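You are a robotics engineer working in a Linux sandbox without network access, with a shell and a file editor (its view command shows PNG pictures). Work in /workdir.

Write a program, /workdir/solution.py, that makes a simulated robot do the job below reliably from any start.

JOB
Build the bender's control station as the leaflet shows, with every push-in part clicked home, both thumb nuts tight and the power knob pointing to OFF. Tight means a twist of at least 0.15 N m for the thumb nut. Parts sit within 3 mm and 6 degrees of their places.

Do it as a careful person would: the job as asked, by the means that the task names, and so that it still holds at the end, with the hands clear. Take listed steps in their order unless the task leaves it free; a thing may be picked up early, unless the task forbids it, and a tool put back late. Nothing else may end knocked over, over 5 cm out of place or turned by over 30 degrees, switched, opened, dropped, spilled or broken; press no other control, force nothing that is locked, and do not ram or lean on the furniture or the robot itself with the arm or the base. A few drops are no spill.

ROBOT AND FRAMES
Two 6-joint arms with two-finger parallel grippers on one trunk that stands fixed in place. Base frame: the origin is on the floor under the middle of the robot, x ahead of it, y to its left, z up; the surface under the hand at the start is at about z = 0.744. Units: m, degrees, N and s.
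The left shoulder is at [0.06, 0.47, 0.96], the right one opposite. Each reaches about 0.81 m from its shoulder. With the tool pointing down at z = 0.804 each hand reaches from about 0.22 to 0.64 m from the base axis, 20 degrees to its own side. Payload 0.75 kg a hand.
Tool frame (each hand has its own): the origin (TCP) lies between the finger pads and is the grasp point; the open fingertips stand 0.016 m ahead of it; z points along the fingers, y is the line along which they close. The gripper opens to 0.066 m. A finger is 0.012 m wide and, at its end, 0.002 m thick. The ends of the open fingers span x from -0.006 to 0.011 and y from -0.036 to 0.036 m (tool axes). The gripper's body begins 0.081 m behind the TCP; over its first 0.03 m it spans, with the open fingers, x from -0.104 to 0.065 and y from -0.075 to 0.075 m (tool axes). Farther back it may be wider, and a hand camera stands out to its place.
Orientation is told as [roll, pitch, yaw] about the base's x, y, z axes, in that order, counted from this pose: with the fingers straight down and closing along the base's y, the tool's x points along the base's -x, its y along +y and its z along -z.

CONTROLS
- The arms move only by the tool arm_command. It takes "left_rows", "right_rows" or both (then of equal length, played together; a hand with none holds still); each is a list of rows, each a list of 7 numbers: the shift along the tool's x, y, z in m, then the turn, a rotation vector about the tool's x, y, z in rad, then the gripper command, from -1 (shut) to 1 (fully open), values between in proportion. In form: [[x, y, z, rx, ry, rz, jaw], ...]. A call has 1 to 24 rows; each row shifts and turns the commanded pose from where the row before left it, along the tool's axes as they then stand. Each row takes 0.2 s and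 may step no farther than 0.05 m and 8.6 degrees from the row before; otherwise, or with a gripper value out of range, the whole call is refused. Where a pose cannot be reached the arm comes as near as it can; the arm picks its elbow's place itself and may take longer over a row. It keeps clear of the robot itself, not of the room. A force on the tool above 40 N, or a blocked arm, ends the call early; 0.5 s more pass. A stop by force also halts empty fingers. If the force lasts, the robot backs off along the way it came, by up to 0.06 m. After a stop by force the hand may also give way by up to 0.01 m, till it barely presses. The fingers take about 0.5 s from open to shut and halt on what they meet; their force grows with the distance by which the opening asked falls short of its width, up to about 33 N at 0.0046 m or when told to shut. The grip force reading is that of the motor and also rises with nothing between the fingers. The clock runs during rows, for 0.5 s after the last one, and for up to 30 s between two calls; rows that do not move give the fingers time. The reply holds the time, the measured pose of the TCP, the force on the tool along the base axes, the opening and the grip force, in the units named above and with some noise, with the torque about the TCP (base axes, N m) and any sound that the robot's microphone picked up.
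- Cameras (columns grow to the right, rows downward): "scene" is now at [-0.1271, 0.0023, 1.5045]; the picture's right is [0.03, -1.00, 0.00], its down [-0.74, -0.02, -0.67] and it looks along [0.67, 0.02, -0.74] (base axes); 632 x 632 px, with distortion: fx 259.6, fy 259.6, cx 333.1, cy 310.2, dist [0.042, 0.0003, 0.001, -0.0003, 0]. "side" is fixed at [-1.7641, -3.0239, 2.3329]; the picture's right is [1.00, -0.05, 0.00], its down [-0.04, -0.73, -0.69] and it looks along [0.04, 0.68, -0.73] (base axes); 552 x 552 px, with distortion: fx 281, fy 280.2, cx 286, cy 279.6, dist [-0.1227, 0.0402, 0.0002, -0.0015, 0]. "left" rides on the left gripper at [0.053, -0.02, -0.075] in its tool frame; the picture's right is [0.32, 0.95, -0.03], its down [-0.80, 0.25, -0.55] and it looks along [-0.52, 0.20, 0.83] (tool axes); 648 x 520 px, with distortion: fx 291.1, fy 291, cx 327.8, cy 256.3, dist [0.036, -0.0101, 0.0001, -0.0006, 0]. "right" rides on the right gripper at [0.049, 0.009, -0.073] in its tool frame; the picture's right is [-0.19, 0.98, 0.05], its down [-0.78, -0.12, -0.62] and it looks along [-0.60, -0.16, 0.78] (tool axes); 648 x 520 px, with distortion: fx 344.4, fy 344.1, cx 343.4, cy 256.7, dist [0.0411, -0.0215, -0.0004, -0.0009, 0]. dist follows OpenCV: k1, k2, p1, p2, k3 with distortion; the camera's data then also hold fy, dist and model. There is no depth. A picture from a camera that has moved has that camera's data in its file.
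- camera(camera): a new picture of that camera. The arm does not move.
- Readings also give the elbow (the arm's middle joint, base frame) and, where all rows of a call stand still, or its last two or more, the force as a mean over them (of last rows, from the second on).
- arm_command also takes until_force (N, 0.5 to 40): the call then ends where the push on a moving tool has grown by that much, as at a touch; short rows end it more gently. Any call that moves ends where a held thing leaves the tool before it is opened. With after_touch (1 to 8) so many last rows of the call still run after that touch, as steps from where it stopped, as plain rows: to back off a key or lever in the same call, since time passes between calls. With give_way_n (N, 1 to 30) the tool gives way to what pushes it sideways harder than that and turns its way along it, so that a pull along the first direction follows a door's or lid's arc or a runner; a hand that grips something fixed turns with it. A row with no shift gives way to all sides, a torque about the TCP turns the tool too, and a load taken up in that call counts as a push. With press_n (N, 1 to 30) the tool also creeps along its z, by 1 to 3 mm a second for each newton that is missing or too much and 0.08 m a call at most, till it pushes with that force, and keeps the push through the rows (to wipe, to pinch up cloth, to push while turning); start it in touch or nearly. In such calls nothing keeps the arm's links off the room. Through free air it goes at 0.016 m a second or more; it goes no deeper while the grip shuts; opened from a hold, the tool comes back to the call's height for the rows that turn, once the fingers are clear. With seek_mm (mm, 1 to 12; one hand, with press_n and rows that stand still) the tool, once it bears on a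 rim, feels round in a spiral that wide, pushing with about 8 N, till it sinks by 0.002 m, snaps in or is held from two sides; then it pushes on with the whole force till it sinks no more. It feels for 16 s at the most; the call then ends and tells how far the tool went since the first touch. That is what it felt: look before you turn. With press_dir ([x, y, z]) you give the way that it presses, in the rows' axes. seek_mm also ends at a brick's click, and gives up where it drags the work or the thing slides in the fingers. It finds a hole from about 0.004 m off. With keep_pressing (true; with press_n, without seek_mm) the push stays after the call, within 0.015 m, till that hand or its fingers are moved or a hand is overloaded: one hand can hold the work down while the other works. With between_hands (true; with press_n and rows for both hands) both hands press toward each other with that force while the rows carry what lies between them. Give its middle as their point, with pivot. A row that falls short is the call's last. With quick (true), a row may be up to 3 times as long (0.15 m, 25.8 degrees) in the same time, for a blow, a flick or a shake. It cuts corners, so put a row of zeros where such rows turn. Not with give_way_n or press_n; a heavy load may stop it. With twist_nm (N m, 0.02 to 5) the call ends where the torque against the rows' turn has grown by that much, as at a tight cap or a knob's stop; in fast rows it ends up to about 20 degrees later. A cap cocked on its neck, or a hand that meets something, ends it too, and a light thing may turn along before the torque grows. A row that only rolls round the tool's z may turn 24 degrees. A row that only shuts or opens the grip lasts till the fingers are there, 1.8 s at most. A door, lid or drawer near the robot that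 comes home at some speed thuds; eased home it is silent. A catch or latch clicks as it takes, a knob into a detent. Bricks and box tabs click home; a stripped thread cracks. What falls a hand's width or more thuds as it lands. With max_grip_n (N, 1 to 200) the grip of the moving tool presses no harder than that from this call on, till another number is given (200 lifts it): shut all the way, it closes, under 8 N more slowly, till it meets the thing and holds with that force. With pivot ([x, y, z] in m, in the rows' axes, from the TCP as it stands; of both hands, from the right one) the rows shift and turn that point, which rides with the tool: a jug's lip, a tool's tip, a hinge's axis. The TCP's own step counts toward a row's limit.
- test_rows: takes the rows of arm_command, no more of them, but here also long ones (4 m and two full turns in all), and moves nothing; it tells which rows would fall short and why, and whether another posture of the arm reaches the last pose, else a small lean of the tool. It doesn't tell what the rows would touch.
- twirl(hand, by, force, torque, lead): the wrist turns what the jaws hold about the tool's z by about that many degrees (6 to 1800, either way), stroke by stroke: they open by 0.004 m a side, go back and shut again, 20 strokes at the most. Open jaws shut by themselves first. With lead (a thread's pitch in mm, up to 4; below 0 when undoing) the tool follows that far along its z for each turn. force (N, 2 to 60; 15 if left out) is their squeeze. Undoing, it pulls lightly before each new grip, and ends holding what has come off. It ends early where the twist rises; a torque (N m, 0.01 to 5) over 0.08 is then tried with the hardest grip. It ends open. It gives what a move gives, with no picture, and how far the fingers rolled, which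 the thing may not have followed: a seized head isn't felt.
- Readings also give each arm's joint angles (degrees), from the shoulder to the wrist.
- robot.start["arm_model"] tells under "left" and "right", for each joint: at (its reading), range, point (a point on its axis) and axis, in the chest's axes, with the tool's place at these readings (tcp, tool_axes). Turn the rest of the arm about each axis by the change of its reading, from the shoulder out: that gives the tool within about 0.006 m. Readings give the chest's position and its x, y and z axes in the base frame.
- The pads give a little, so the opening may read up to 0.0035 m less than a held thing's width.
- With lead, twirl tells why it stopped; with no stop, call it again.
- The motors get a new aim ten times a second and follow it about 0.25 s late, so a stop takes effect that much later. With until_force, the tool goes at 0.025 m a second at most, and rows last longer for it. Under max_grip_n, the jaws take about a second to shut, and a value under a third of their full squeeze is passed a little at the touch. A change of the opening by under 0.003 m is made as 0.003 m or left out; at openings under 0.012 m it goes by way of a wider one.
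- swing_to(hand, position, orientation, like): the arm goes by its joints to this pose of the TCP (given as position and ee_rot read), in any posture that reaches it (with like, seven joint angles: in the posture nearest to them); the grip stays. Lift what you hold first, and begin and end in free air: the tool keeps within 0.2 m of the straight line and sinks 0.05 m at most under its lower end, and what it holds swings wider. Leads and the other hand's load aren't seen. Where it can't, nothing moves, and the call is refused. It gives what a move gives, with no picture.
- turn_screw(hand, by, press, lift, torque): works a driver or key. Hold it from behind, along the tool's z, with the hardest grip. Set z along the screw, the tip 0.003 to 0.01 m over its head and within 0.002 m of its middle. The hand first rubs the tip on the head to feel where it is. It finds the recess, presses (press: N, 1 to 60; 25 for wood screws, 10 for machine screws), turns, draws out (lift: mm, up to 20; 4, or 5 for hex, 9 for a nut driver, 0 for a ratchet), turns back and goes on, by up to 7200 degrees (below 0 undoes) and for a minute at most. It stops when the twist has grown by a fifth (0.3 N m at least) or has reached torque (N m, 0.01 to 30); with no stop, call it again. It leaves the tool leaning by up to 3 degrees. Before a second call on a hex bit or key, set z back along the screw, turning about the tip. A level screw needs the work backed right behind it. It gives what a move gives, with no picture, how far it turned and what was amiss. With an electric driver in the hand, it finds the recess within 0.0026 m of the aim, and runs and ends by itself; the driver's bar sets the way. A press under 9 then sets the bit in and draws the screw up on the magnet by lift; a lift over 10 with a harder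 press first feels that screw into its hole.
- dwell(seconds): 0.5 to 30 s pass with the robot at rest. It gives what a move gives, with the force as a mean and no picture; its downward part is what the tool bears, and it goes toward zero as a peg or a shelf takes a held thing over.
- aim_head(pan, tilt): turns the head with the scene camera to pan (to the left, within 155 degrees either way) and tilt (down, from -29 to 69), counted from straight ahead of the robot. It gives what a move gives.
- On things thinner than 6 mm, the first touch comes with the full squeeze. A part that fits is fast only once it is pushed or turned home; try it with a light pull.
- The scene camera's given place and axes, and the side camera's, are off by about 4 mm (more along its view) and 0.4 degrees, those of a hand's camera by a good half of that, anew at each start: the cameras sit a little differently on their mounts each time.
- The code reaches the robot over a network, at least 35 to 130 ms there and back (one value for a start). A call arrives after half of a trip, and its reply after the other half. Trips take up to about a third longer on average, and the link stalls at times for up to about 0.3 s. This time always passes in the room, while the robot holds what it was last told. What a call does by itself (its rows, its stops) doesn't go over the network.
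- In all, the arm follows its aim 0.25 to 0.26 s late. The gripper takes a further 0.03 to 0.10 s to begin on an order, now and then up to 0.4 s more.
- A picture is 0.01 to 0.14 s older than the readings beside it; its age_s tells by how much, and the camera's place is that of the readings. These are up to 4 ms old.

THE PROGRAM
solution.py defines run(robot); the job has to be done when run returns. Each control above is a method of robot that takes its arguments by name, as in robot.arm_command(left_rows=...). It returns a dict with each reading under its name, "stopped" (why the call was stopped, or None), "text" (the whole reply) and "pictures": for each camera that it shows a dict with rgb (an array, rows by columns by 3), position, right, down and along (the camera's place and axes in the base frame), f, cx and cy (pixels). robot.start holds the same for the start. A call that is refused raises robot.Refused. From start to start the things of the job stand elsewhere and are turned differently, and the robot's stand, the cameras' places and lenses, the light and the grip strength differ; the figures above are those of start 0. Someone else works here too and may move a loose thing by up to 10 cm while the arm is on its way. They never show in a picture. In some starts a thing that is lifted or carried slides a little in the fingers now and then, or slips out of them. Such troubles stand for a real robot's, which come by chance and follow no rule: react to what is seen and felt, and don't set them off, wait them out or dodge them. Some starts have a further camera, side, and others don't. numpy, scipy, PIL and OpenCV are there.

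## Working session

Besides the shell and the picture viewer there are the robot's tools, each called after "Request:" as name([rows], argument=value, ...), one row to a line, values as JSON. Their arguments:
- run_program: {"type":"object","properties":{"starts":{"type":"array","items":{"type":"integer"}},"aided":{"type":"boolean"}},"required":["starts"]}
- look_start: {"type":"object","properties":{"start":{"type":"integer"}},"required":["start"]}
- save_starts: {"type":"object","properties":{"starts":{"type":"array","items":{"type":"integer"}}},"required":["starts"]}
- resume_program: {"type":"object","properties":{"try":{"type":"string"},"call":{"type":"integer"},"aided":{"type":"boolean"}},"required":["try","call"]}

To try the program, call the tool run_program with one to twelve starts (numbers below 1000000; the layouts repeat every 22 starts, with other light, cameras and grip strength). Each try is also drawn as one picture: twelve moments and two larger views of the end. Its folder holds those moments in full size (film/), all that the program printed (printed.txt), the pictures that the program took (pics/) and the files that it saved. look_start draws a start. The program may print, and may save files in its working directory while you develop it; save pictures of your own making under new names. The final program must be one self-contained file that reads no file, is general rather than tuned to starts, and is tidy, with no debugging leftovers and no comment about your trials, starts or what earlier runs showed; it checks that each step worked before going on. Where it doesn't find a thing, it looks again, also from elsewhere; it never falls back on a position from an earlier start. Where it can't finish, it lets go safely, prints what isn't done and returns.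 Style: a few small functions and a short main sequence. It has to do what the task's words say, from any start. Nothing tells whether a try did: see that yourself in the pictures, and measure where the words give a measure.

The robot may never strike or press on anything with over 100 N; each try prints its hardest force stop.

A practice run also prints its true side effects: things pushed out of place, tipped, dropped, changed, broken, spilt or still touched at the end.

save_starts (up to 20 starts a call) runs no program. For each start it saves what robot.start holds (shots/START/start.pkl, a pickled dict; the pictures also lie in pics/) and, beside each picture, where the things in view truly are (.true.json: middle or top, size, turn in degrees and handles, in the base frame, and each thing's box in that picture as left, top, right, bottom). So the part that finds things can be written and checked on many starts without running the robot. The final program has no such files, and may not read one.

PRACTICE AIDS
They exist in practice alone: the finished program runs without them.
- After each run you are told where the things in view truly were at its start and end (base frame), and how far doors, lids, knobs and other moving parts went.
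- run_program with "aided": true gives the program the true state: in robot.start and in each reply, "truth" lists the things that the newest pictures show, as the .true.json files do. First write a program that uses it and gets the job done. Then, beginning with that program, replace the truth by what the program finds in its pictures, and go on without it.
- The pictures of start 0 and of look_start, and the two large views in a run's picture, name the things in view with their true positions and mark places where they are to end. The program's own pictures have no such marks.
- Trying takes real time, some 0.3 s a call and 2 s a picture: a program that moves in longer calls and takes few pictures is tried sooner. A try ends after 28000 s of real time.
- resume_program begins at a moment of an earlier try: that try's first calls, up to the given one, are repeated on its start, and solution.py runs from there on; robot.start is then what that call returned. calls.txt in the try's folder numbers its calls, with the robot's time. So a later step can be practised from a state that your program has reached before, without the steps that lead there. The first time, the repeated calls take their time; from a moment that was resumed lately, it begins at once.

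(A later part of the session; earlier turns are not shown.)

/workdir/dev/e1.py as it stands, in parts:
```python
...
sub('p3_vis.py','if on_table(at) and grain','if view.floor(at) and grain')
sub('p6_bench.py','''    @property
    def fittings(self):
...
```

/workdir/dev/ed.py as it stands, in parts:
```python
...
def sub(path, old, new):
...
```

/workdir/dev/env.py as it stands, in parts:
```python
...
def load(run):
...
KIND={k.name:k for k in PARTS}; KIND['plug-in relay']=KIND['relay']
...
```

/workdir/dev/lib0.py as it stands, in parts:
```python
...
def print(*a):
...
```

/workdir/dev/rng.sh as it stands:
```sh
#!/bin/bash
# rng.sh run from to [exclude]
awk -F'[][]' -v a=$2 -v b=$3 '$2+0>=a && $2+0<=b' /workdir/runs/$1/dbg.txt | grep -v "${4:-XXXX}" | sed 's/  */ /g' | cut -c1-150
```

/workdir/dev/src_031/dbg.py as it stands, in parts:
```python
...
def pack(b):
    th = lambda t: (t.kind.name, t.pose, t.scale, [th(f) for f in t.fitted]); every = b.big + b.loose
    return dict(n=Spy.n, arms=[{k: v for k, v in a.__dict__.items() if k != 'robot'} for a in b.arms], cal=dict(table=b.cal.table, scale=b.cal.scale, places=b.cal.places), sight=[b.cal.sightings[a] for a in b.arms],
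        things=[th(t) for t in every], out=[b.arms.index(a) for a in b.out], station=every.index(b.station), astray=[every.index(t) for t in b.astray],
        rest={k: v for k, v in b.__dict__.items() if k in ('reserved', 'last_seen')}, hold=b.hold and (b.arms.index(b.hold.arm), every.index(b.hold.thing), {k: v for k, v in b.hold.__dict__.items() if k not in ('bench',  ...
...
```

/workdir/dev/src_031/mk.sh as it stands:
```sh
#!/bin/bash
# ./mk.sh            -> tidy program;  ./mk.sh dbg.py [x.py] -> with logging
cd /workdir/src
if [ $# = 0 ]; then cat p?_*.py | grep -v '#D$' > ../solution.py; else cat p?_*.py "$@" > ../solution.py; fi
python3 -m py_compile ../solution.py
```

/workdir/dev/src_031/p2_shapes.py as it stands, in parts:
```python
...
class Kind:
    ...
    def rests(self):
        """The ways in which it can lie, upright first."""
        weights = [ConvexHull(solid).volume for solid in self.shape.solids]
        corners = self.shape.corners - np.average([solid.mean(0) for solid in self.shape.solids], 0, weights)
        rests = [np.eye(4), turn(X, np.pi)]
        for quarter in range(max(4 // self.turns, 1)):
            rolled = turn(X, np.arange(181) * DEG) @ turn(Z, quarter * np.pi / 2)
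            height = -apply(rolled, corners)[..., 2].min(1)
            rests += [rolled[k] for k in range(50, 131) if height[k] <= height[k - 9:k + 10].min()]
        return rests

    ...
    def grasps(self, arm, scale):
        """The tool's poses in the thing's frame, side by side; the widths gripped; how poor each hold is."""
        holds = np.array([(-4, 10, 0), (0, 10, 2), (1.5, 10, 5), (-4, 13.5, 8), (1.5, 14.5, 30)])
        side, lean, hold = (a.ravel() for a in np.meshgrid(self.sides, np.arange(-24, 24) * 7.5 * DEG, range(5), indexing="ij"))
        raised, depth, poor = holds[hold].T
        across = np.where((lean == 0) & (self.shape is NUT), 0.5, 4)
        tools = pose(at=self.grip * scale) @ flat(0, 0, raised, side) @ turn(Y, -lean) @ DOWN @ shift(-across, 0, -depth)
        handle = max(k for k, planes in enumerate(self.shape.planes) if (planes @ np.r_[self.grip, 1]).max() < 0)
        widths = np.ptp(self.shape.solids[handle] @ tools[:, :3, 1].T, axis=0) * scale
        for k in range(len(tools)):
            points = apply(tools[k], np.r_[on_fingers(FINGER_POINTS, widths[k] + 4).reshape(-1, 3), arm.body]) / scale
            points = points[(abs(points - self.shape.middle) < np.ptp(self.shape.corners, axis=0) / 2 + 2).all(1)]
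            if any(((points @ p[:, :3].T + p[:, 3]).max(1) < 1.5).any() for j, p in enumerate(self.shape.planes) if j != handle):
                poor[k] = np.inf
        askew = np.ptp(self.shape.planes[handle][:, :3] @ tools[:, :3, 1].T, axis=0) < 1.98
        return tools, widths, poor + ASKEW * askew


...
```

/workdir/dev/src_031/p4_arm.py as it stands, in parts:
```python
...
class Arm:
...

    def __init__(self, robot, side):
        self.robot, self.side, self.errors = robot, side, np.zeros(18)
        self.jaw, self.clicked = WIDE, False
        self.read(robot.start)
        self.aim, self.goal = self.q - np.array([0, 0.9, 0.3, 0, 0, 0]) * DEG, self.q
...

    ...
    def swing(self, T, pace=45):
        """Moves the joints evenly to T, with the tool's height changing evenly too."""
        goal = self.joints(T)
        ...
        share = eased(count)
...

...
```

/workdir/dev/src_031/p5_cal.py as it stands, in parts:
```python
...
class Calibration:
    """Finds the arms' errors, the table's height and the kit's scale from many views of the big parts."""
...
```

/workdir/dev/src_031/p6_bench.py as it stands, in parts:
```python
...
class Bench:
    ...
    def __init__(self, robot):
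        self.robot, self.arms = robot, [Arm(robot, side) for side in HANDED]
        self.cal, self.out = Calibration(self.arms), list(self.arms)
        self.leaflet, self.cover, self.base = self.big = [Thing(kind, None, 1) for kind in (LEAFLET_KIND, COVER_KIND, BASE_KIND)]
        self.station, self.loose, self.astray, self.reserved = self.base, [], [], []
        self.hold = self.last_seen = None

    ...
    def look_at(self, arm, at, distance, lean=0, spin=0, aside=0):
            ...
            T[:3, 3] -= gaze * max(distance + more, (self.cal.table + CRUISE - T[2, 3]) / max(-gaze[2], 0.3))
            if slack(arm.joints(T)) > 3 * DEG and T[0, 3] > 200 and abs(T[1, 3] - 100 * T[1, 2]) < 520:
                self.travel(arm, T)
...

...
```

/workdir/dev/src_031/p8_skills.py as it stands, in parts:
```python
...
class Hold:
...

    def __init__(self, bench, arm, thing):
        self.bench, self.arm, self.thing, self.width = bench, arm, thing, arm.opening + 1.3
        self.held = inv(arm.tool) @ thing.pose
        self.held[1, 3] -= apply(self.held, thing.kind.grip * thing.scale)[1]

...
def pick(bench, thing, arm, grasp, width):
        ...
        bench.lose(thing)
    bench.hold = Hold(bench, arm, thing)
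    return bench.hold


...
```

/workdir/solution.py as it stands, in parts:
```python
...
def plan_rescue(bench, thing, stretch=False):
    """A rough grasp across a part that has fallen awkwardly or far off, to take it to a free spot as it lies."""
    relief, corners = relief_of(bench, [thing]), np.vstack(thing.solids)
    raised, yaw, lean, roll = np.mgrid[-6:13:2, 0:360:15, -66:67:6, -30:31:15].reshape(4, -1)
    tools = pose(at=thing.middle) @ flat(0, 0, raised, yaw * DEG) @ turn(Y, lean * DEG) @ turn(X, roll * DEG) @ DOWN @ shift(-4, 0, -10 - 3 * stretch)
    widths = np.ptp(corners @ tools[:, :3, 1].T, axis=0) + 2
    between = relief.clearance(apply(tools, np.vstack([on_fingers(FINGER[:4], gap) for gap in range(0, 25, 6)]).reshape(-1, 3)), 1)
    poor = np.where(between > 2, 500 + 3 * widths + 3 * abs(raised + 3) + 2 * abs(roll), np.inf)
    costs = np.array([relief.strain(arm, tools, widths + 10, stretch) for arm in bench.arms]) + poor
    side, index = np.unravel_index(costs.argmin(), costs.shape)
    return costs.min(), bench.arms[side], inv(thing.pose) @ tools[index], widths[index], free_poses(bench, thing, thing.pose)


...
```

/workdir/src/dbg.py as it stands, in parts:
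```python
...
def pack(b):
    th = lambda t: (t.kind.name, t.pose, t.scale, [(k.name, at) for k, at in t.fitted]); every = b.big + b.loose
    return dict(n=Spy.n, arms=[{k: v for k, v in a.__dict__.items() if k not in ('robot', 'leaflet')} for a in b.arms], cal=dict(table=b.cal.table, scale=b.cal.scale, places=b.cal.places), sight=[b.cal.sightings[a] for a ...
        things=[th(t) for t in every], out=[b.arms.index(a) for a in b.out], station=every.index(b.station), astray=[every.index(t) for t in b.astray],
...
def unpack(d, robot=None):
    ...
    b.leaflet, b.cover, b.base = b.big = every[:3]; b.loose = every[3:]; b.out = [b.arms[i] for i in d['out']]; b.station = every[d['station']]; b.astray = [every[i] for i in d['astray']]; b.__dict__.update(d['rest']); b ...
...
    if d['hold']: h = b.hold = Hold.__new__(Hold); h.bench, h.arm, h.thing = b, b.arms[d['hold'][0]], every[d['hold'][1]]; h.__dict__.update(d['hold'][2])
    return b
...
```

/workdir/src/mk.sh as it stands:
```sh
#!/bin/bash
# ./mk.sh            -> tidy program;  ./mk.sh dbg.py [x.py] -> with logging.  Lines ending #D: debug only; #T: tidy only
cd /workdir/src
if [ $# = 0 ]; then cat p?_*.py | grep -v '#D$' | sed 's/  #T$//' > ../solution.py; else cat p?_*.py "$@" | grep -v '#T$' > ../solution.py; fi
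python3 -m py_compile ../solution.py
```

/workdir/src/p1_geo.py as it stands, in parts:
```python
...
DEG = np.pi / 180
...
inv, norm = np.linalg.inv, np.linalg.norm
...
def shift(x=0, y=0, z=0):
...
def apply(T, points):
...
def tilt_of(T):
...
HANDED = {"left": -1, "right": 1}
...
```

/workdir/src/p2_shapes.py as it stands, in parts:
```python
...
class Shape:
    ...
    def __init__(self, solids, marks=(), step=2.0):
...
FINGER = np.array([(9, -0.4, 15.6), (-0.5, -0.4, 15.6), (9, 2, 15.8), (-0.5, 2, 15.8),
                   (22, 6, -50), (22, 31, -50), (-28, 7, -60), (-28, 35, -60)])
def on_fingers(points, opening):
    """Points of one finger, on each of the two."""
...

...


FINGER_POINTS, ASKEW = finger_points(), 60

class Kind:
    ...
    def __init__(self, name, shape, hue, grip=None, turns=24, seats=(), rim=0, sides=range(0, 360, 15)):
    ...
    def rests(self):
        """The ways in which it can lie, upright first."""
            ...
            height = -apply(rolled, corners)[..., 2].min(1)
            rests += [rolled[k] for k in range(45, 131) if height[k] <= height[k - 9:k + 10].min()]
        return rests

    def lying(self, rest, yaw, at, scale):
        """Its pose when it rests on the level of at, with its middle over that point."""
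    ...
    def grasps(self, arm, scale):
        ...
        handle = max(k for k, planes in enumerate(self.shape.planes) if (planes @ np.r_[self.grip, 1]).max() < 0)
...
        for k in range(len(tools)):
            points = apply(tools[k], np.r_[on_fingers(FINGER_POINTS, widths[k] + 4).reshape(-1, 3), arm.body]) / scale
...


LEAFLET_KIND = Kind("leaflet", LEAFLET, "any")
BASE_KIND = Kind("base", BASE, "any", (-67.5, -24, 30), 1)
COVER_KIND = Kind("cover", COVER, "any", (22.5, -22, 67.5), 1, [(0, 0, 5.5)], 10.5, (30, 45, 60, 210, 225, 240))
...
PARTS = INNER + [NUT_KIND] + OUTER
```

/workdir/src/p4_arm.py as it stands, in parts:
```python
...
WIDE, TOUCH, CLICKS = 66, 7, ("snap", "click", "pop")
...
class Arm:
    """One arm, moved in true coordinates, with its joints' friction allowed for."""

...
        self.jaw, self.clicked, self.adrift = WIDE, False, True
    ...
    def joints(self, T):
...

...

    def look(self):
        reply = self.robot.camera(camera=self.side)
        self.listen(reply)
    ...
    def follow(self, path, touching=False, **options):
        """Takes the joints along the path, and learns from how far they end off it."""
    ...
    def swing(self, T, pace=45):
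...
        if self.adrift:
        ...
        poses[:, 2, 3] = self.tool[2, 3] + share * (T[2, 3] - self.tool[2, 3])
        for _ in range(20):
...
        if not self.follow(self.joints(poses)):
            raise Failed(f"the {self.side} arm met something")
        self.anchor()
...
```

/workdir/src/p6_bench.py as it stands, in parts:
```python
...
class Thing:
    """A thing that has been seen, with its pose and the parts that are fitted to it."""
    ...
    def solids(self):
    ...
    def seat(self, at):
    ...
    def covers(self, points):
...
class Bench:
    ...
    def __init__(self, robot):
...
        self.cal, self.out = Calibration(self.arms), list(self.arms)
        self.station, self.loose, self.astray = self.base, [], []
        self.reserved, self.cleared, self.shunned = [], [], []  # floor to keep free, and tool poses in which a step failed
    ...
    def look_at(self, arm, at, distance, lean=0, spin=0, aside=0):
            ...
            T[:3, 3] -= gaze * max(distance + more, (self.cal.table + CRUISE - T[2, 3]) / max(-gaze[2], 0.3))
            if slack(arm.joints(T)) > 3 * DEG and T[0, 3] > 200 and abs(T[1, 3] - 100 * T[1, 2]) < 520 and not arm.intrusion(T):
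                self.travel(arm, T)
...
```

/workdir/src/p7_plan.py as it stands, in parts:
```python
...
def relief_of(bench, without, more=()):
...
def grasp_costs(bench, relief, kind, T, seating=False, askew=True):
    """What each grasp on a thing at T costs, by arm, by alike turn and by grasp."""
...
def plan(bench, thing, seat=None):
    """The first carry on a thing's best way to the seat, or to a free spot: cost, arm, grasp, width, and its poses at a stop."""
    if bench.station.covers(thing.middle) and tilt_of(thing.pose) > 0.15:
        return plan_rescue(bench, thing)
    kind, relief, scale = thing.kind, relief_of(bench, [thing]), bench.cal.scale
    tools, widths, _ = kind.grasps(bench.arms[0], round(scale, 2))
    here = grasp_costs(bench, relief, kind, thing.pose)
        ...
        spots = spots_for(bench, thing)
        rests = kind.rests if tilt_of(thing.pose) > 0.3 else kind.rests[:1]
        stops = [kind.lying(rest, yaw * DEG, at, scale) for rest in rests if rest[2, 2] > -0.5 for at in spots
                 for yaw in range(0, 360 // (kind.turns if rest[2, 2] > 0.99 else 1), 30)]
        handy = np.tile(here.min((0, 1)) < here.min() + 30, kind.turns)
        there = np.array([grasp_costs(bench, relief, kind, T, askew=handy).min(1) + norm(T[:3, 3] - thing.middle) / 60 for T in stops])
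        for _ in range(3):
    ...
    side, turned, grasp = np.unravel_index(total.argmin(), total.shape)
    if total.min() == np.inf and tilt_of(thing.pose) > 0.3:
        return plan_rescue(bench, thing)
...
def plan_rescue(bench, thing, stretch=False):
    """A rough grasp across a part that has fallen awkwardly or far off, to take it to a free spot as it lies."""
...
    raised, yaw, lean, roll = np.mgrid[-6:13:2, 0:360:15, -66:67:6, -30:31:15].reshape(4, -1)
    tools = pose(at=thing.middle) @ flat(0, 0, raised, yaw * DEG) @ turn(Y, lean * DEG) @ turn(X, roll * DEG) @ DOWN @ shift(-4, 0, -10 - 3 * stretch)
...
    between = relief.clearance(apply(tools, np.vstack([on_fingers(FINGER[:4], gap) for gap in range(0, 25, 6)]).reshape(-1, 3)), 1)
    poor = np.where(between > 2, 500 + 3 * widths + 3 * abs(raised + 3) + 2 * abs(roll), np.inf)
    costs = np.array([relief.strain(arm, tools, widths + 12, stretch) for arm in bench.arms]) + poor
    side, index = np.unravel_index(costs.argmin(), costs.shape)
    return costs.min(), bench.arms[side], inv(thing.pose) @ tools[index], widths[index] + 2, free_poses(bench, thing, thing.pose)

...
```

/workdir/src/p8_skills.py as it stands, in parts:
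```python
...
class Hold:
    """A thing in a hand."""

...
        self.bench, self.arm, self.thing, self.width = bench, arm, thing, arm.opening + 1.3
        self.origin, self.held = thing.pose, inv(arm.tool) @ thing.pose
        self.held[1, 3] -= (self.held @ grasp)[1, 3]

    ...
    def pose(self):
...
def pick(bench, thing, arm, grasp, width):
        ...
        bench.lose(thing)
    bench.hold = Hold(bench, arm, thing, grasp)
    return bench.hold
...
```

View /tmp/m.png

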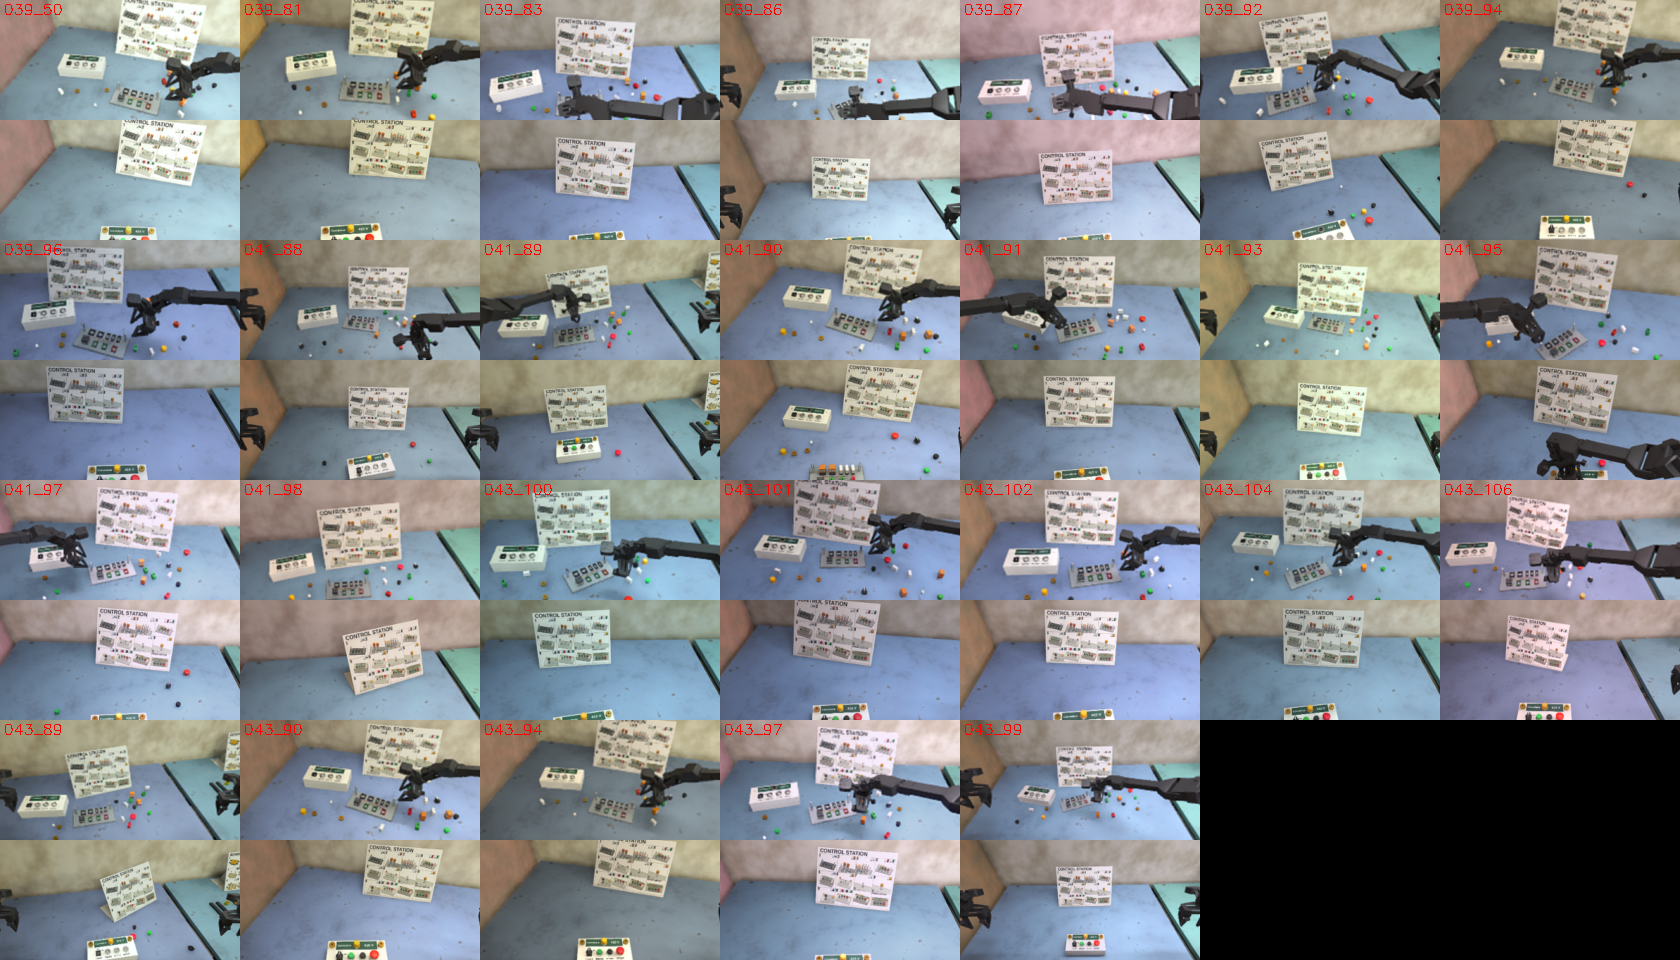

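```bash
cd /workdir/dev && cat ed.py && cat > e.py <<'E'
from ed import *
sub('p2_shapes.py','for k in range(50, 131) if','for k in range(45, 131) if')
sub('p2_shapes.py','''        widths = np.ptp(self.shape.solids[handle] @ tools[:, :3, 1].T, axis=0) * scale
''','''        tools, widths = centred(tools, self.shape.solids[handle] * scale)
''')
sub('p2_shapes.py','''FINGER_POINTS, ASKEW =''','''def centred(tools, points):
    """The tool poses, moved so that the points lie midway between the fingers, and the widths of the points."""
    across = apply(inv(tools), points)[..., 1]
    return tools @ shift(y=(across.min(1) + across.max(1)) / 2), np.ptp(across, axis=1)


FINGER_POINTS, ASKEW =''')
sub('p7_plan.py','''    widths = np.ptp(corners @ tools[:, :3, 1].T, axis=0) + 2
''','''    tools, widths = centred(tools, np.vstack(thing.solids))
''')
sub('p7_plan.py','relief, corners = relief_of(bench, [thing]), np.vstack(thing.solids)','relief = relief_of(bench, [thing])')
sub('p7_plan.py','tools, widths + 10, stretch)','tools, widths + 12, stretch)')
sub('p7_plan.py','@ tools[index], widths[index], free_poses','@ tools[index], widths[index] + 2, free_poses')
sub('p8_skills.py','def __init__(self, bench, arm, thing):','def __init__(self, bench, arm, thing, grasp):')
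sub('p8_skills.py','apply(self.held, thing.kind.grip * thing.scale)[1]','(self.held @ grasp)[1, 3]')
sub('p8_skills.py','Hold(bench, arm, thing)','Hold(bench, arm, thing, grasp)')
sub('p4_arm.py','''    def __init__(self, robot, side):
        self.robot, self.side, self.errors = robot, side, np.zeros(18)''','''    def __init__(self, robot, side, leaflet):
        self.robot, self.side, self.leaflet, self.errors = robot, side, leaflet, np.zeros(18)''')
sub('p4_arm.py','''    def look(self):
''','''    def intrusion(self, tools):
        """How far the open hand would reach into the margin in front of the leaflet's stand."""
        hand = np.vstack([self.body, *on_fingers(FINGER, WIDE)])
        x, y, z = np.moveaxis(apply(inv(self.leaflet.pose) @ tools, hand) / self.leaflet.scale, -1, 0)
        return np.min([245 - abs(x), y + 40 - z / 1.6, 290 - z], 0).max(-1).clip(0)

    def look(self):
''')
sub('p4_arm.py','''"""Moves the joints evenly to T, with the tool's height changing evenly too."""''','''"""Moves the joints evenly to T, with the tool's height changing evenly too, and drawn back where it passes the leaflet."""''')
sub('p4_arm.py','''        if not self.follow(self.joints(poses)):
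''','''        for _ in range(20):
            depth = self.intrusion(poses)
            poses[:, 0, 3] -= 10 * np.sin(np.pi * share) * (depth.max() > max(depth[0], depth[-1]) + 1)
        if not self.follow(self.joints(poses)):
''')
sub('p6_bench.py','''        self.robot, self.arms = robot, [Arm(robot, side) for side in HANDED]
        self.cal, self.out = Calibration(self.arms), list(self.arms)
        self.leaflet, self.cover, self.base = self.big = [Thing(kind, None, 1) for kind in (LEAFLET_KIND, COVER_KIND, BASE_KIND)]
''','''        self.leaflet, self.cover, self.base = self.big = [Thing(kind, np.eye(4), 1) for kind in (LEAFLET_KIND, COVER_KIND, BASE_KIND)]
        self.robot, self.arms = robot, [Arm(robot, side, self.leaflet) for side in HANDED]
        self.cal, self.out = Calibration(self.arms), list(self.arms)
''')
sub('p6_bench.py','100 * T[1, 2]) < 520:','100 * T[1, 2]) < 520 and not arm.intrusion(T):')
sub('dbg.py',"if k != 'robot'} for a in b.arms]","if k not in ('robot', 'leaflet')} for a in b.arms]")
sub('dbg.py',"    if d['hold']: h =","    for a in b.arms: a.leaflet = b.leaflet\n    if d['hold']: h =")
E
python3 e.py; cat > t32.py <<'E'
from env import *
import time
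b=unpack(pickle.load(open('/workdir/runs/043_start89/c1547.pkl','rb')))
k=KIND['power knob']; print([round(tilt_of(r)/DEG) for r in k.rests])
for kk in PARTS: print(kk.name,[round(tilt_of(r)/DEG) for r in kk.rests],end='; ')
th=[t for t in b.loose if t.kind is k][0]; seat=b.station.seat(k.seats[0])
rng=np.random.default_rng(0)
for rest in k.rests:
  for at in [(374,-425),(520,-20),(450,250)]:
    th.pose=k.lying(rest,rng.uniform(0,6.28),(*at,b.cal.table),b.cal.scale); s=''
    t=time.time()
    for n in range(6):
        cost,arm,g,w,stop=plan(b,th,seat)
        s+=' | %.0f° c%.0f %s w%.0f l%.0f'%(tilt_of(th.pose)/DEG,cost,arm.side[0],w,180-tilt_of(th.pose@g)/DEG)
        if not stop or cost==np.inf: break
        th.pose=stop[0]; s+='>%.0f'%(180-tilt_of(th.pose@g)/DEG)
    print(s,'%.0fs'%(time.time()-t))
E
python3 t32.py
```

```text
import os
os.chdir('/workdir/src')
def sub(path, old, new):
    s = open(path).read()
    assert s.count(old) == 1, (path, old[:60], s.count(old))
    open(path, 'w').write(s.replace(old, new))
def between(path, a, b, new):
    s = open(path).read()
    assert s.count(a) == 1, (path, a, s.count(a))
    i = s.index(a); j = s.index(b, i + 1) if b else len(s)
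    open(path, 'w').write(s[:i] + new + s[j:])
[0, 180, 59, 49, 122, 54, 49, 122]
relay [0, 180, 90, 90]; fuse carrier [0, 180, 90, 90]; green contact block [0, 180, 90, 90]; red contact block [0, 180, 90, 90]; thumb nut [0, 180, 46, 90]; pilot bulb [0, 180, 90]; lamp lens [0, 180, 90, 125]; power knob [0, 180, 59, 49, 122, 54, 49, 122]; green button cap [0, 180, 90]; black button cap [0, 180, 90]; stop button cap [0, 180, 63, 90];  | 0° c31 r w13 l15 1s
 | 0° c137 r w13 l22>22 | 0° c30 r w13 l15 2s
 | 0° c4 l w13 l0 0s
 | 180° c593 r w32 l0>0 | 180° c600 r w33 l12>12 | 180° c600 r w33 l12>12 | 180° c600 r w33 l12>12 | 180° c600 r w33 l12>12 | 180° c600 r w33 l12>12 65s
 | 180° c607 r w32 l24>24 | 180° c596 r w32 l6>6 | 180° c596 r w32 l6>6 | 180° c596 r w32 l6>6 | 180° c596 r w32 l6>6 | 180° c596 r w32 l6>6 68s
 | 180° c593 l w32 l0>0 | 180° c595 r w32 l6>6 | 180° c595 r w32 l6>6 | 180° c595 r w32 l6>6 | 180° c595 r w32 l6>6 | 180° c595 r w32 l6>6 59s
 | 59° c133 r w13 l29>30 | 0° c30 r w13 l15 7s
 | 59° c166 r w13 l29>30 | 0° c30 r w13 l15 6s
 | 59° c49 l w13 l44 0s
 | 49° c232 r w37 l26>22 | 0° c30 r w13 l15 11s
 | 49° c239 r w38 l28>22 | 0° c31 r w13 l15 7s
 | 49° c208 l w38 l28>22 | 0° c4 l w13 l0 10s
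 | 122° c607 r w37 l0>0 | 122° c616 r w37 l18>18 | 122° c616 r w37 l18>18 | 122° c616 r w37 l18>18 | 122° c616 r w37 l18>18 | 122° c616 r w37 l18>18 46s
 | 122° c627 r w36 l18>18 | 122° c607 r w36 l6>6 | 122° c607 r w36 l6>6 | 122° c607 r w36 l6>6 | 122° c607 r w36 l6>6 | 122° c607 r w36 l6>6 13s
 | 122° c607 l w37 l0>0 | 122° c622 r w41 l6>6 | 122° c622 r w41 l6>6 | 122° c622 r w41 l6>6 | 122° c622 r w41 l6>6 | 122° c622 r w41 l6>6 52s
 | 54° c49 r w13 l31 0s
 | 54° c144 r w13 l16>16 | 54° c49 r w13 l31 7s
 | 54° c40 l w13 l39 0s
 | 49° c232 r w37 l26>22 | 0° c30 r w13 l15 11s
 | 49° c640 r w41 l18>18 | 49° c236 r w38 l28>22 | 0° c30 r w13 l15 18s
 | 49° c208 l w38 l28>22 | 0° c4 l w13 l0 12s
 | 122° c601 r w35 l0>0 | 122° c606 r w35 l12>12 | 122° c606 r w35 l12>12 | 122° c606 r w35 l12>12 | 122° c606 r w35 l12>12 | 122° c606 r w35 l12>12 57s
 | 122° c633 r w35 l18>18 | 122° c618 r w39 l6>6 | 122° c618 r w39 l6>6 | 122° c618 r w39 l6>6 | 122° c618 r w39 l6>6 | 122° c618 r w39 l6>6 45s
 | 122° c607 l w37 l0>0 | 122° c617 r w38 l18>18 | 122° c617 r w38 l18>18 | 122° c617 r w38 l18>18 | 122° c617 r w38 l18>18 | 122° c617 r w38 l18>18 47s
```

```bash
cd /workdir/dev && cat > t33.py <<'E'
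from env import *
b=unpack(pickle.load(open('/workdir/runs/043_start89/c1547.pkl','rb')))
k=KIND[sys.argv[1]]
th=[t for t in b.loose if t.kind.name=='power knob'][0]
R=relief_of(b,[th])
side, lean, hold = (a.ravel() for a in np.meshgrid(k.sides/DEG, np.arange(-24, 24) * 7.5, range(5), indexing="ij"))
for rest in k.rests:
    C=np.min([grasp_costs(b,R,k,k.lying(rest,yaw*DEG,(x,-400,b.cal.table),b.cal.scale)).reshape(2,-1).min(0) for x in (350,450,550) for yaw in range(0,360,30)],0)
    print('%.0f'%(tilt_of(rest)/DEG), rest[2,:3], {int(round(s)):(lean[(side==s)&(C<np.inf)].min().item(),lean[(side==s)&(C<np.inf)].max().item()) for s in np.unique(side[C<np.inf]) if round(s)%90==0})
E
python3 t33.py 'power knob'; python3 t33.py 'lamp lens'; python3 t33.py 'thumb nut'; python3 t33.py 'stop button cap';python3 t33.py 'black button cap'; python3 t33.py 'pilot bulb'
```

```text
0 [0. 0. 1.] {0: (-45.0, 60.0), 90: (-45.0, 60.0), 180: (-45.0, 60.0), 270: (-45.0, 60.0)}
180 [ 0.  0. -1.] {0: (-180.0, 172.5), 180: (-180.0, 172.5)}
59 [0.   0.86 0.52] {90: (-82.5, 0.0), 270: (15.0, 90.0)}
49 [0.75 0.   0.66] {0: (-90.0, 7.5), 180: (7.5, 105.0)}
122 [ 0.85  0.   -0.53] {0: (-165.0, -67.5), 180: (82.5, 172.5)}
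54 [ 0.   -0.81  0.59] {90: (7.5, 97.5), 270: (-90.0, 7.5)}
49 [-0.75 -0.    0.66] {0: (7.5, 105.0), 180: (-90.0, 7.5)}
122 [-0.85 -0.   -0.53] {0: (82.5, 172.5), 180: (-165.0, -67.5)}
0 [0. 0. 1.] {0: (-45.0, 52.5), 90: (-45.0, 52.5), 180: (-45.0, 52.5), 270: (-45.0, 52.5)}
180 [ 0.  0. -1.] {0: (-180.0, 172.5), 90: (-180.0, 172.5), 180: (-180.0, 172.5), 270: (-180.0, 172.5)}
90 [0. 1. 0.] {90: (-135.0, -37.5), 270: (45.0, 142.5)}
125 [ 0.    0.82 -0.57] {90: (-165.0, -67.5), 270: (-180.0, 172.5)}
0 [0. 0. 1.] {0: (-37.5, 52.5), 90: (-37.5, 52.5), 180: (-37.5, 52.5), 270: (-37.5, 52.5)}
180 [ 0.  0. -1.] {0: (-180.0, 172.5), 90: (-180.0, 172.5), 180: (-180.0, 172.5), 270: (-180.0, 172.5)}
46 [0.   0.72 0.69] {90: (-90.0, 7.5), 270: (0.0, 97.5)}
90 [0. 1. 0.] {90: (-135.0, -37.5), 270: (45.0, 142.5)}
0 [0. 0. 1.] {0: (-45.0, 60.0), 90: (-45.0, 60.0), 180: (-45.0, 60.0), 270: (-45.0, 60.0)}
180 [ 0.  0. -1.] {0: (-180.0, 172.5), 90: (-180.0, 172.5), 180: (-180.0, 172.5), 270: (-180.0, 172.5)}
63 [0.   0.89 0.45] {90: (-105.0, -7.5), 270: (15.0, 120.0)}
90 [0. 1. 0.] {90: (-135.0, -37.5), 270: (45.0, 142.5)}
0 [0. 0. 1.] {0: (-45.0, 60.0), 90: (-45.0, 60.0), 180: (-45.0, 60.0), 270: (-45.0, 60.0)}
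180 [ 0.  0. -1.] {0: (-180.0, 172.5), 90: (-180.0, 172.5), 180: (-180.0, 172.5), 270: (-180.0, 172.5)}
90 [0. 1. 0.] {90: (-127.5, -37.5), 270: (52.5, 142.5)}
0 [0. 0. 1.] {0: (-45.0, 52.5), 90: (-45.0, 52.5), 180: (-45.0, 52.5), 270: (-45.0, 52.5)}
180 [ 0.  0. -1.] {0: (-180.0, 172.5), 90: (-180.0, 172.5), 180: (-180.0, 172.5), 270: (-180.0, 172.5)}
90 [0. 1. 0.] {90: (-127.5, -37.5), 270: (52.5, 142.5)}
```

```bash
cd /workdir/dev && cat > e.py <<'E'
from ed import *
sub('p7_plan.py','''        rests = kind.rests if tilt_of(thing.pose) > 0.3 else kind.rests[:1]
        stops = [kind.lying(rest, yaw * DEG, at, scale) for rest in rests if rest[2, 2] > -0.5 for at in spots
                 for yaw in range(0, 360 // (kind.turns if rest[2, 2] > 0.99 else 1), 30)]
        handy = np.tile(here.min((0, 1)) < here.min() + 30, kind.turns)
''','''        stops = [kind.lying(rest, yaw * DEG, at, scale) for rest in kind.rests if tilt_of(rest) < tilt + 0.3 for at in spots
                 for yaw in range(0, 360 // (kind.turns if abs(rest[2, 2]) > 0.99 else 1), 30)]
        handy = np.tile(here.min((0, 1)) < here.min() + 30, kind.turns) | (tilt > 2)
''')
sub('p7_plan.py','''    if bench.station.covers(thing.middle) and tilt_of(thing.pose) > 0.15:
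        return plan_rescue(bench, thing)
    kind, relief, scale = thing.kind, relief_of(bench, [thing]), bench.cal.scale
''','''    kind, tilt, relief, scale = thing.kind, tilt_of(thing.pose), relief_of(bench, [thing]), bench.cal.scale
    if bench.station.covers(thing.middle) and tilt > 0.15:
        return plan_rescue(bench, thing)
''')
sub('p7_plan.py','np.inf and tilt_of(thing.pose) > 0.3:','np.inf and tilt > 0.3:')
E
python3 e.py; sed -i 's/^for rest in k.rests:/for rest in [r for r in k.rests if r[2,2]<0]:/' t32.py; /usr/bin/time -f %MkB python3 t32.py
```

```text
bash: /usr/bin/time: No such file or directory
```

```bash
cd /workdir/dev && echo "import resource; print(resource.getrusage(0).ru_maxrss//1024)" >> t32.py; python3 t32.py | tail -11
```

```text
Still running in the background as job /tmp/bash_jobs.1000/aecd507f0585 (pid 23951).
```

```bash
kill -- -$(cat /tmp/bash_jobs.1000/aecd507f0585/pid); cd /workdir/dev && cat > e.py <<'E'
from ed import *
sub('p7_plan.py','''np.tile(here.min((0, 1)) < here.min() + 30, kind.turns) | (tilt > 2)''','''abs(tools[:, :3, 1] @ tools[here.min(0).argmin(), :3, 1]) > 0.85''')
E
python3 e.py; timeout 500 python3 -u t32.py | tail -11
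```

```text
[0, 180, 59, 49, 122, 54, 49, 122]
relay [0, 180, 90, 90]; fuse carrier [0, 180, 90, 90]; green contact block [0, 180, 90, 90]; red contact block [0, 180, 90, 90]; thumb nut [0, 180, 46, 90]; pilot bulb [0, 180, 90]; lamp lens [0, 180, 90, 125]; power knob [0, 180, 59, 49, 122, 54, 49, 122]; green button cap [0, 180, 90]; black button cap [0, 180, 90]; stop button cap [0, 180, 63, 90];  | 180° c676 r w37 l30>28 | 122° c465 r w37 l32>41 | 49° c232 r w37 l26>22 | 0° c30 r w13 l15 149s
 | 180° c607 r w32 l24>24 | 180° c596 r w32 l6>6 | 180° c596 r w32 l6>6 | 180° c596 r w32 l6>6 | 180° c596 r w32 l6>6 | 180° c596 r w32 l6>6 263s
```

```bash
cd /workdir/dev && cat > e.py <<'E'
from ed import *
sub('p7_plan.py','''abs(tools[:, :3, 1] @ tools[here.min(0).argmin(), :3, 1]) > 0.85''','''np.tile(here.min((0, 1)) < here.min() + 30, kind.turns) if tilt < 2 else abs(tools[:, 1, 1]) > 0.99''')
E
python3 e.py; timeout 560 python3 -u t32.py | tail -11 | cut -c1-400 | sed 's/^relay.*;//'
```

```text
[0, 180, 59, 49, 122, 54, 49, 122]
  | 180° c676 r w37 l30>28 | 122° c465 r w37 l3
 | 180° c686 l w37 l38>20 | 122° c438 l w37 l40>33 | 49° c206 l w37 l26>22 | 0° c4 l w13 l0 77s
 | 180° c652 l w37 l30>28 | 122° c438 l w37 l40>33 | 49° c206 l w37 l26>22 | 0° c4 l w13 l0 84s
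 | 122° c465 r w37 l32>41 | 49° c232 r w37 l26>22 | 0° c30 r w13 l15 51s
 | 122° c689 r w37 l17>17 | 122° c471 r w37 l40>33 | 49° c232 r w37 l26>22 | 0° c30 r w13 l15 84s
 | 122° c440 l w37 l32>41 | 49° c206 l w37 l26>22 | 0° c4 l w13 l0 47s
 | 122° c464 r w37 l40>33 | 49° c232 r w37 l26>22 | 0° c30 r w13 l15 41s
 | 122° c716 r w37 l24>24 | 122° c471 r w37 l40>33 | 49° c232 r w37 l26>22 | 0° c30 r w13 l15 71s
```

```bash
cd /workdir/dev && ./rng.sh 043_start100 1028 1150 | cut -c1-130; echo; ./rng.sh 043_start97 1190 1215 | cut -c1-130
```

```text
[1031] check pilot bulb 0.88 [-0.51 -0.3 -0. -0. -0. -0.06]
[1036] grip [-0.46 0.54 -0.07 -0.07 -0.25 0.06] [-11. -4. 1.3]
[1037] gripped 11.3 of 12.9 [ 0.63 -0.25 1.11 0.12 0.25 0.09] N 32.5
[1038] lifted pilot bulb [-2. -0.2 -2.7]
[1039] held pilot bulb 0.35 0.90 SLID [-0.45 0.14 0.13] [1.56 0.14 0.4 0.01 0. 0.08] 11.3
[1045] held pilot bulb 0.82 0.83 [ 0. -0.02 0.01] [-0.33 -0.05 0.52 -0. 0.01 -0.02] 11.3
[1045] check cover 0.87 [0.22 0.23 0.38 0.05 0.05 0.1 ]
[1048] watch 0.81 [-0.39 0.28 -0.39 0.05 -0.22 0.01]
[1048] gauge [ 0. 0. -0.] 2.49
[1054] land 3 [-0.26 -0.25] 5.7 -> [0.2 0.32] sunk 2.9 -3.5 1.6 [0.5 1.3 2. ]
[1055] press 4 [-0.07 -0.29 1.73] [0.57 0.75 3.31]
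[1056] press 8 [ 0.2 -0.23 1.62] [-0.67 -0.67 10.71]
[1057] press 12 [ 0.26 -0.26 1.62] [-1.03 -1.53 15.91]
[1058] press 16 [ 0.42 -0.29 1.51] [-0.32 -0.95 23.76]
[1059] press 20 [ 0.43 -0.31 1.6 ] [-0.75 -0.15 24.15]
[1060] press 24 [ 0.49 -0.47 1.58] [ 0.38 1.78 26.14]
[1061] press 28 [ 0.59 -0.47 1.68] [ 1.63 3.95 29.33]
[1062] press 32 [ 0.76 -0.53 1.68] [ 2.03 6. 38.11]
[1063] >> stopped in row 2 (right hand): the force on the tool passed its limit at 41 N (the readings are from after the stop); th
[1064] held pilot bulb 0.84 0.84 [-0. 0.02 -0. ] [-0.06 0.01 0.09 -0. 0. -0.01] 11.3
[1064] check cover 0.85 [ 0.28 0.11 -0.37 -0.07 -0.08 -0.01]
[1067] watch 0.81 [-0.49 0. 0.01 0.12 -0.18 0.03]
[1067] gauge [-2.08 -1.88 -7.99] 1.89
[1078] held pilot bulb 0.69 0.70 [-0.17 -0.05 -0.06] [ 0.23 -0.02 -0.59 -0. 0.06 0. ] 11.3
[1078] check cover 0.83 [-0.39 -0.17 0.21 0.06 -0.02 -0.05]
[1081] watch 0.80 [-0.42 0.11 -0.34 0.07 -0.17 0.06]
[1081] gauge [1.83 2.51 8. ] 2.34
[1085] land 0 [0.55 0.21] 4.1 -> [0.82 0.48] sunk 4.6 -6.5 2.3 [0.8 2.3 1.8]
[1086] press 4 [-0.08 -0.12 1.11] [0.33 1.68 4.96]
[1087] press 8 [ 0.06 -0.1 0.92] [ 0.69 1.39 14.75]
[1088] press 12 [ 0.17 -0.06 0.95] [ 0.47 0.08 18.87]
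[1089] press 16 [ 0.23 -0. 0.99] [-1.02 -2.81 20.41]
[1090] press 20 [ 0.2 -0.05 0.94] [ 2.3 1.43 25.63]
[1091] press 24 [ 0.29 -0.1 0.97] [ 3.37 2.98 29.18]
[1092] press 28 [ 0.31 -0.11 0.97] [ 2.88 3.22 33.33]
[1094] held pilot bulb 0.87 0.88 [ 0.04 0.02 -0.01] [ 0.25 0.04 -0.34 0. 0.01 0.02] 11.3
[1094] check cover 0.79 [ 0.27 0.13 -0.02 -0.09 -0.1 0.03]
[1097] watch 0.79 [-0.28 0.21 -0.2 0.14 -0.09 0.05]
[1097] gauge [ 1.43 -5.02 -4. ] 2.18
[1097] TROUBLE the pilot bulb sits badly in the hand
[1097] ===== fit pilot bulb (0, 34, 60) cpu 241
[1099] held pilot bulb 0.57 0.76 SLID [-0.15 -0. -0.07] [-2.59 -0.26 4.16 -0.02 0.08 -0.22] 11.3
[1106] held pilot bulb 0.70 0.71 [ 0.04 -0.02 0.15] [ 0.35 0.01 -0.44 0.02 0.09 0.16] 11.3
[1111] put [-0.87 0.66 0.51 0.09 0.1 -0.09] [-1.6 -2.9 12. ]
[1115] check pilot bulb 0.87 [-1.57 1.94 0. -0. 0. -0.22]
[1116] LIFT pilot bulb [ 268. -418. 760.] right lean 8 [ 13. 10. 146. 4. 32. -158.]
[1122] check pilot bulb 0.78 [ 0.34 -0.06 0. -0. -0. -0.84]
[1127] grip [ 0.34 0.39 -0.24 -0.01 0.07 0.02] [ 0.9 -0.6 2.2]
[1128] gripped 11.3 of 12.9 [-0.07 0.29 0.12 -0.1 -0.04 0.12] N 33.0
[1129] lifted pilot bulb [-0.5 0.2 -4.3]
[1130] held pilot bulb 0.63 0.63 [ 0.44 0.09 -0.06] [ 0.52 0.09 -0.14 0.04 -0.01 -0.06] 11.3
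[1136] held pilot bulb 0.77 0.76 [-0.07 -0.01 -0.17] [-0.1 -0.03 0.04 0.08 -0.02 -0.15] 11.3
[1136] check cover 0.73 [-0.36 -1.62 -0.08 0.11 0.06 -0.18]
[1139] watch 0.81 [-0.18 0.81 0.15 0.04 -0.12 0.03]
[1139] gauge [ 0. 0. -0.] 2.39
[1144] land 2 [0.39 0.44] 4.8 -> [0.03 0.16] sunk 3.5 -3.5 1.8 [0.9 1.9 2.1]
[1145] press 4 [-0.47 -0.91 1.02] [-0.12 0.06 3.03]
[1146] press 8 [-0.29 -0.76 0.82] [-2.6 -5.5 10.09]
[1147] press 12 [-0.29 -0.76 0.82] [-0.64 -2.06 15.21]
[1148] press 16 [-0.19 -0.86 0.82] [-1.11 -2.03 18.45]
[1149] >> heard: snap
[1149] press 20 [ 0.06 -0.47 0.11] [-0.87 -2.46 23.41]

[1190] >> heard: snap
[1190] press 20 [ 0.17 -0.44 -0.42] [ 1.3 -1.16 22.01]
[1193] ===== fit power knob (-67.5, -22, 59.3) cpu 320
[1193] LIFT power knob [ 599. -233. 762.] right lean 0 [ 25. 62. 40. -3. 77. -109.]
[1200] check power knob 0.64 [-1.06 -0.67 -0. 0. -0. -0.12]
[1208] grip [ 1.59 -2.05 -3.09 0.49 0.11 0.08] [2.8 1.4 2.1]
[1209] >> stopped in row 1 (right hand): the force on the tool passed its limit at 40 N (the readings are from after the stop); th
[1209] gripped 10.6 of 11.6 [ 2.09 -1.71 -5.17 0.39 0.21 0.17] N 32.4
[1210] lifted power knob [11.3 5.8 -0.9]
[1211] held power knob 0.62 0.67 [-0.54 -0.25 0.28] [ 0.08 -0.17 -1.61 0.32 0.04 0.27] 10.6
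```

```bash
cd /workdir/src && echo "RESUME = '043_start89/c1547'" > x3.py && ./mk.sh dbg.py x3.py && sed -n 1545,1549p ../runs/043_start89/calls.txt; cat x2.py
```

```text
1545 2706.9 s arm_command
1546 2709.1 s arm_command
1547 2709.1 s camera
1548 2711.3 s arm_command
1549 2719.7 s arm_command
# deliberate drops, to test the recovery
START = int(os.getcwd().split('start')[-1]) if 'start' in os.getcwd() else None
DROPS = []
def drop(hold, phase):
    key = (hold.thing.kind.name.split()[-1], phase)
    for d in DROPS:
        if d[1] == phase and d[0] in hold.thing.kind.name:
            DROPS.remove(d); dbg('TEST DROP', hold.thing.kind.name, phase, hold.pose[:3, 3].round())
            hold.arm.grip(hold.width + 5); hold.arm.send([], rest=2); hold.arm.grip(0); return
_hover, _land, _lift, _run = hover, Hold.land, lift, run
def hover(hold, at):
    seat = _hover(hold, at); drop(hold, 'hover'); return seat
def land(hold, T):
    hold.lower(shift(3, 2) @ T, [12, 6, 3]) if any(d[1] == 'rim' and d[0] in hold.thing.kind.name for d in DROPS) else 0
    drop(hold, 'rim'); return _land(hold, T)
Hold.land = land
def lift(bench, thing, *a):
    hold = _lift(bench, thing, *a); drop(hold, 'lift')
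    if any(d[1] == 'carry' and d[0] in hold.thing.kind.name for d in DROPS):
        bench.rise(hold.arm, 10); T = hold.arm.tool.copy(); T[:2, 3] += (bench.station.middle[:2] - T[:2, 3]) * RNG.uniform(0.3, 0.9)
        if slack(hold.arm.joints(T)) > 0: hold.arm.swing(T)
        drop(hold, 'carry')
    return hold
def run(robot):
    global RNG
    RNG = np.random.default_rng(int(abs(robot.start['pictures']['scene']['f']) * 1e4) + SEED)
    names = ['relay', 'fuse', 'green contact', 'red contact', 'nut', 'bulb', 'lens', 'knob', 'green button', 'black button', 'stop']
    DROPS[:] = [(n, RNG.choice(['lift', 'carry', 'carry', 'hover', 'rim'])) for n in RNG.choice(names, 4, replace=False)]
    dbg('TEST PLAN', *['%s/%s' % d for d in DROPS]); _run(robot)
SEED = 1
```

Request:
resume_program(try="043_start89", call=1547)

```text
start 89: the program ran to its end; ended at 3108 s after 214 calls; force stops 0; side effects: none; picture: runs/044_start89/film.png
truly, at the start (base frame, m): control station base middle [0.448, 0.147, 0.78], turned -79.0 degrees; control station cover middle [0.508, 0.462, 0.778], turned -87.0 degrees; plug-in relay middle [0.552, -0.142, 0.763], turned -60.0 degrees; plug-in relay middle [0.623, -0.101, 0.763], turned -89.0 degrees; fuse carrier middle [0.533, -0.055, 0.757], turned -53.0 degrees; fuse carrier middle [0.415, -0.032, 0.757], turned 108.0 degrees; fuse carrier middle [0.703, -0.219, 0.757], turned 5.0 degrees; green contact block middle [0.572, -0.086, 0.761], turned 105.0 degrees; green contact block middle [0.638, -0.184, 0.761], turned 35.0 degrees; red contact block middle [0.372, -0.07, 0.761], turned -106.0 degrees; green button cap middle [0.47, -0.203, 0.752], turned -64.0 degrees; black button cap middle [0.518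, -0.111, 0.752], turned -89.0 degrees; stop button cap middle [0.435, -0.095, 0.757], turned -64.0 degrees; power knob middle [0.57, 0.009, 0.756], turned -100.0 degrees; pilot bulb middle [0.374, 0.375, 0.752], turned -71.0 degrees; lamp lens middle [0.249, 0.48, 0.753], turned -86.0 degrees
truly, at the end (base frame, m): control station base middle [0.321, 0.032, 0.78], turned -80.0 degrees; control station cover middle [0.321, 0.032, 0.785], turned -80.0 degrees; green button cap middle [0.293, 0.052, 0.823], turned -12.0 degrees; black button cap middle [0.301, 0.004, 0.823], turned -170.0 degrees; stop button cap middle [0.31, -0.044, 0.829], turned 108.0 degrees; power knob middle [0.286, 0.1, 0.828], turned -80.0 degrees; lamp lens middle [0.357, 0.038, 0.828], turned -17.0 degrees; thumb nut middle [0.336, 0.145, 0.82], turned -105.0 degrees; thumb nut middle [0.373, -0.068, 0.82], turned 14.0 degrees
The control station is built.
```

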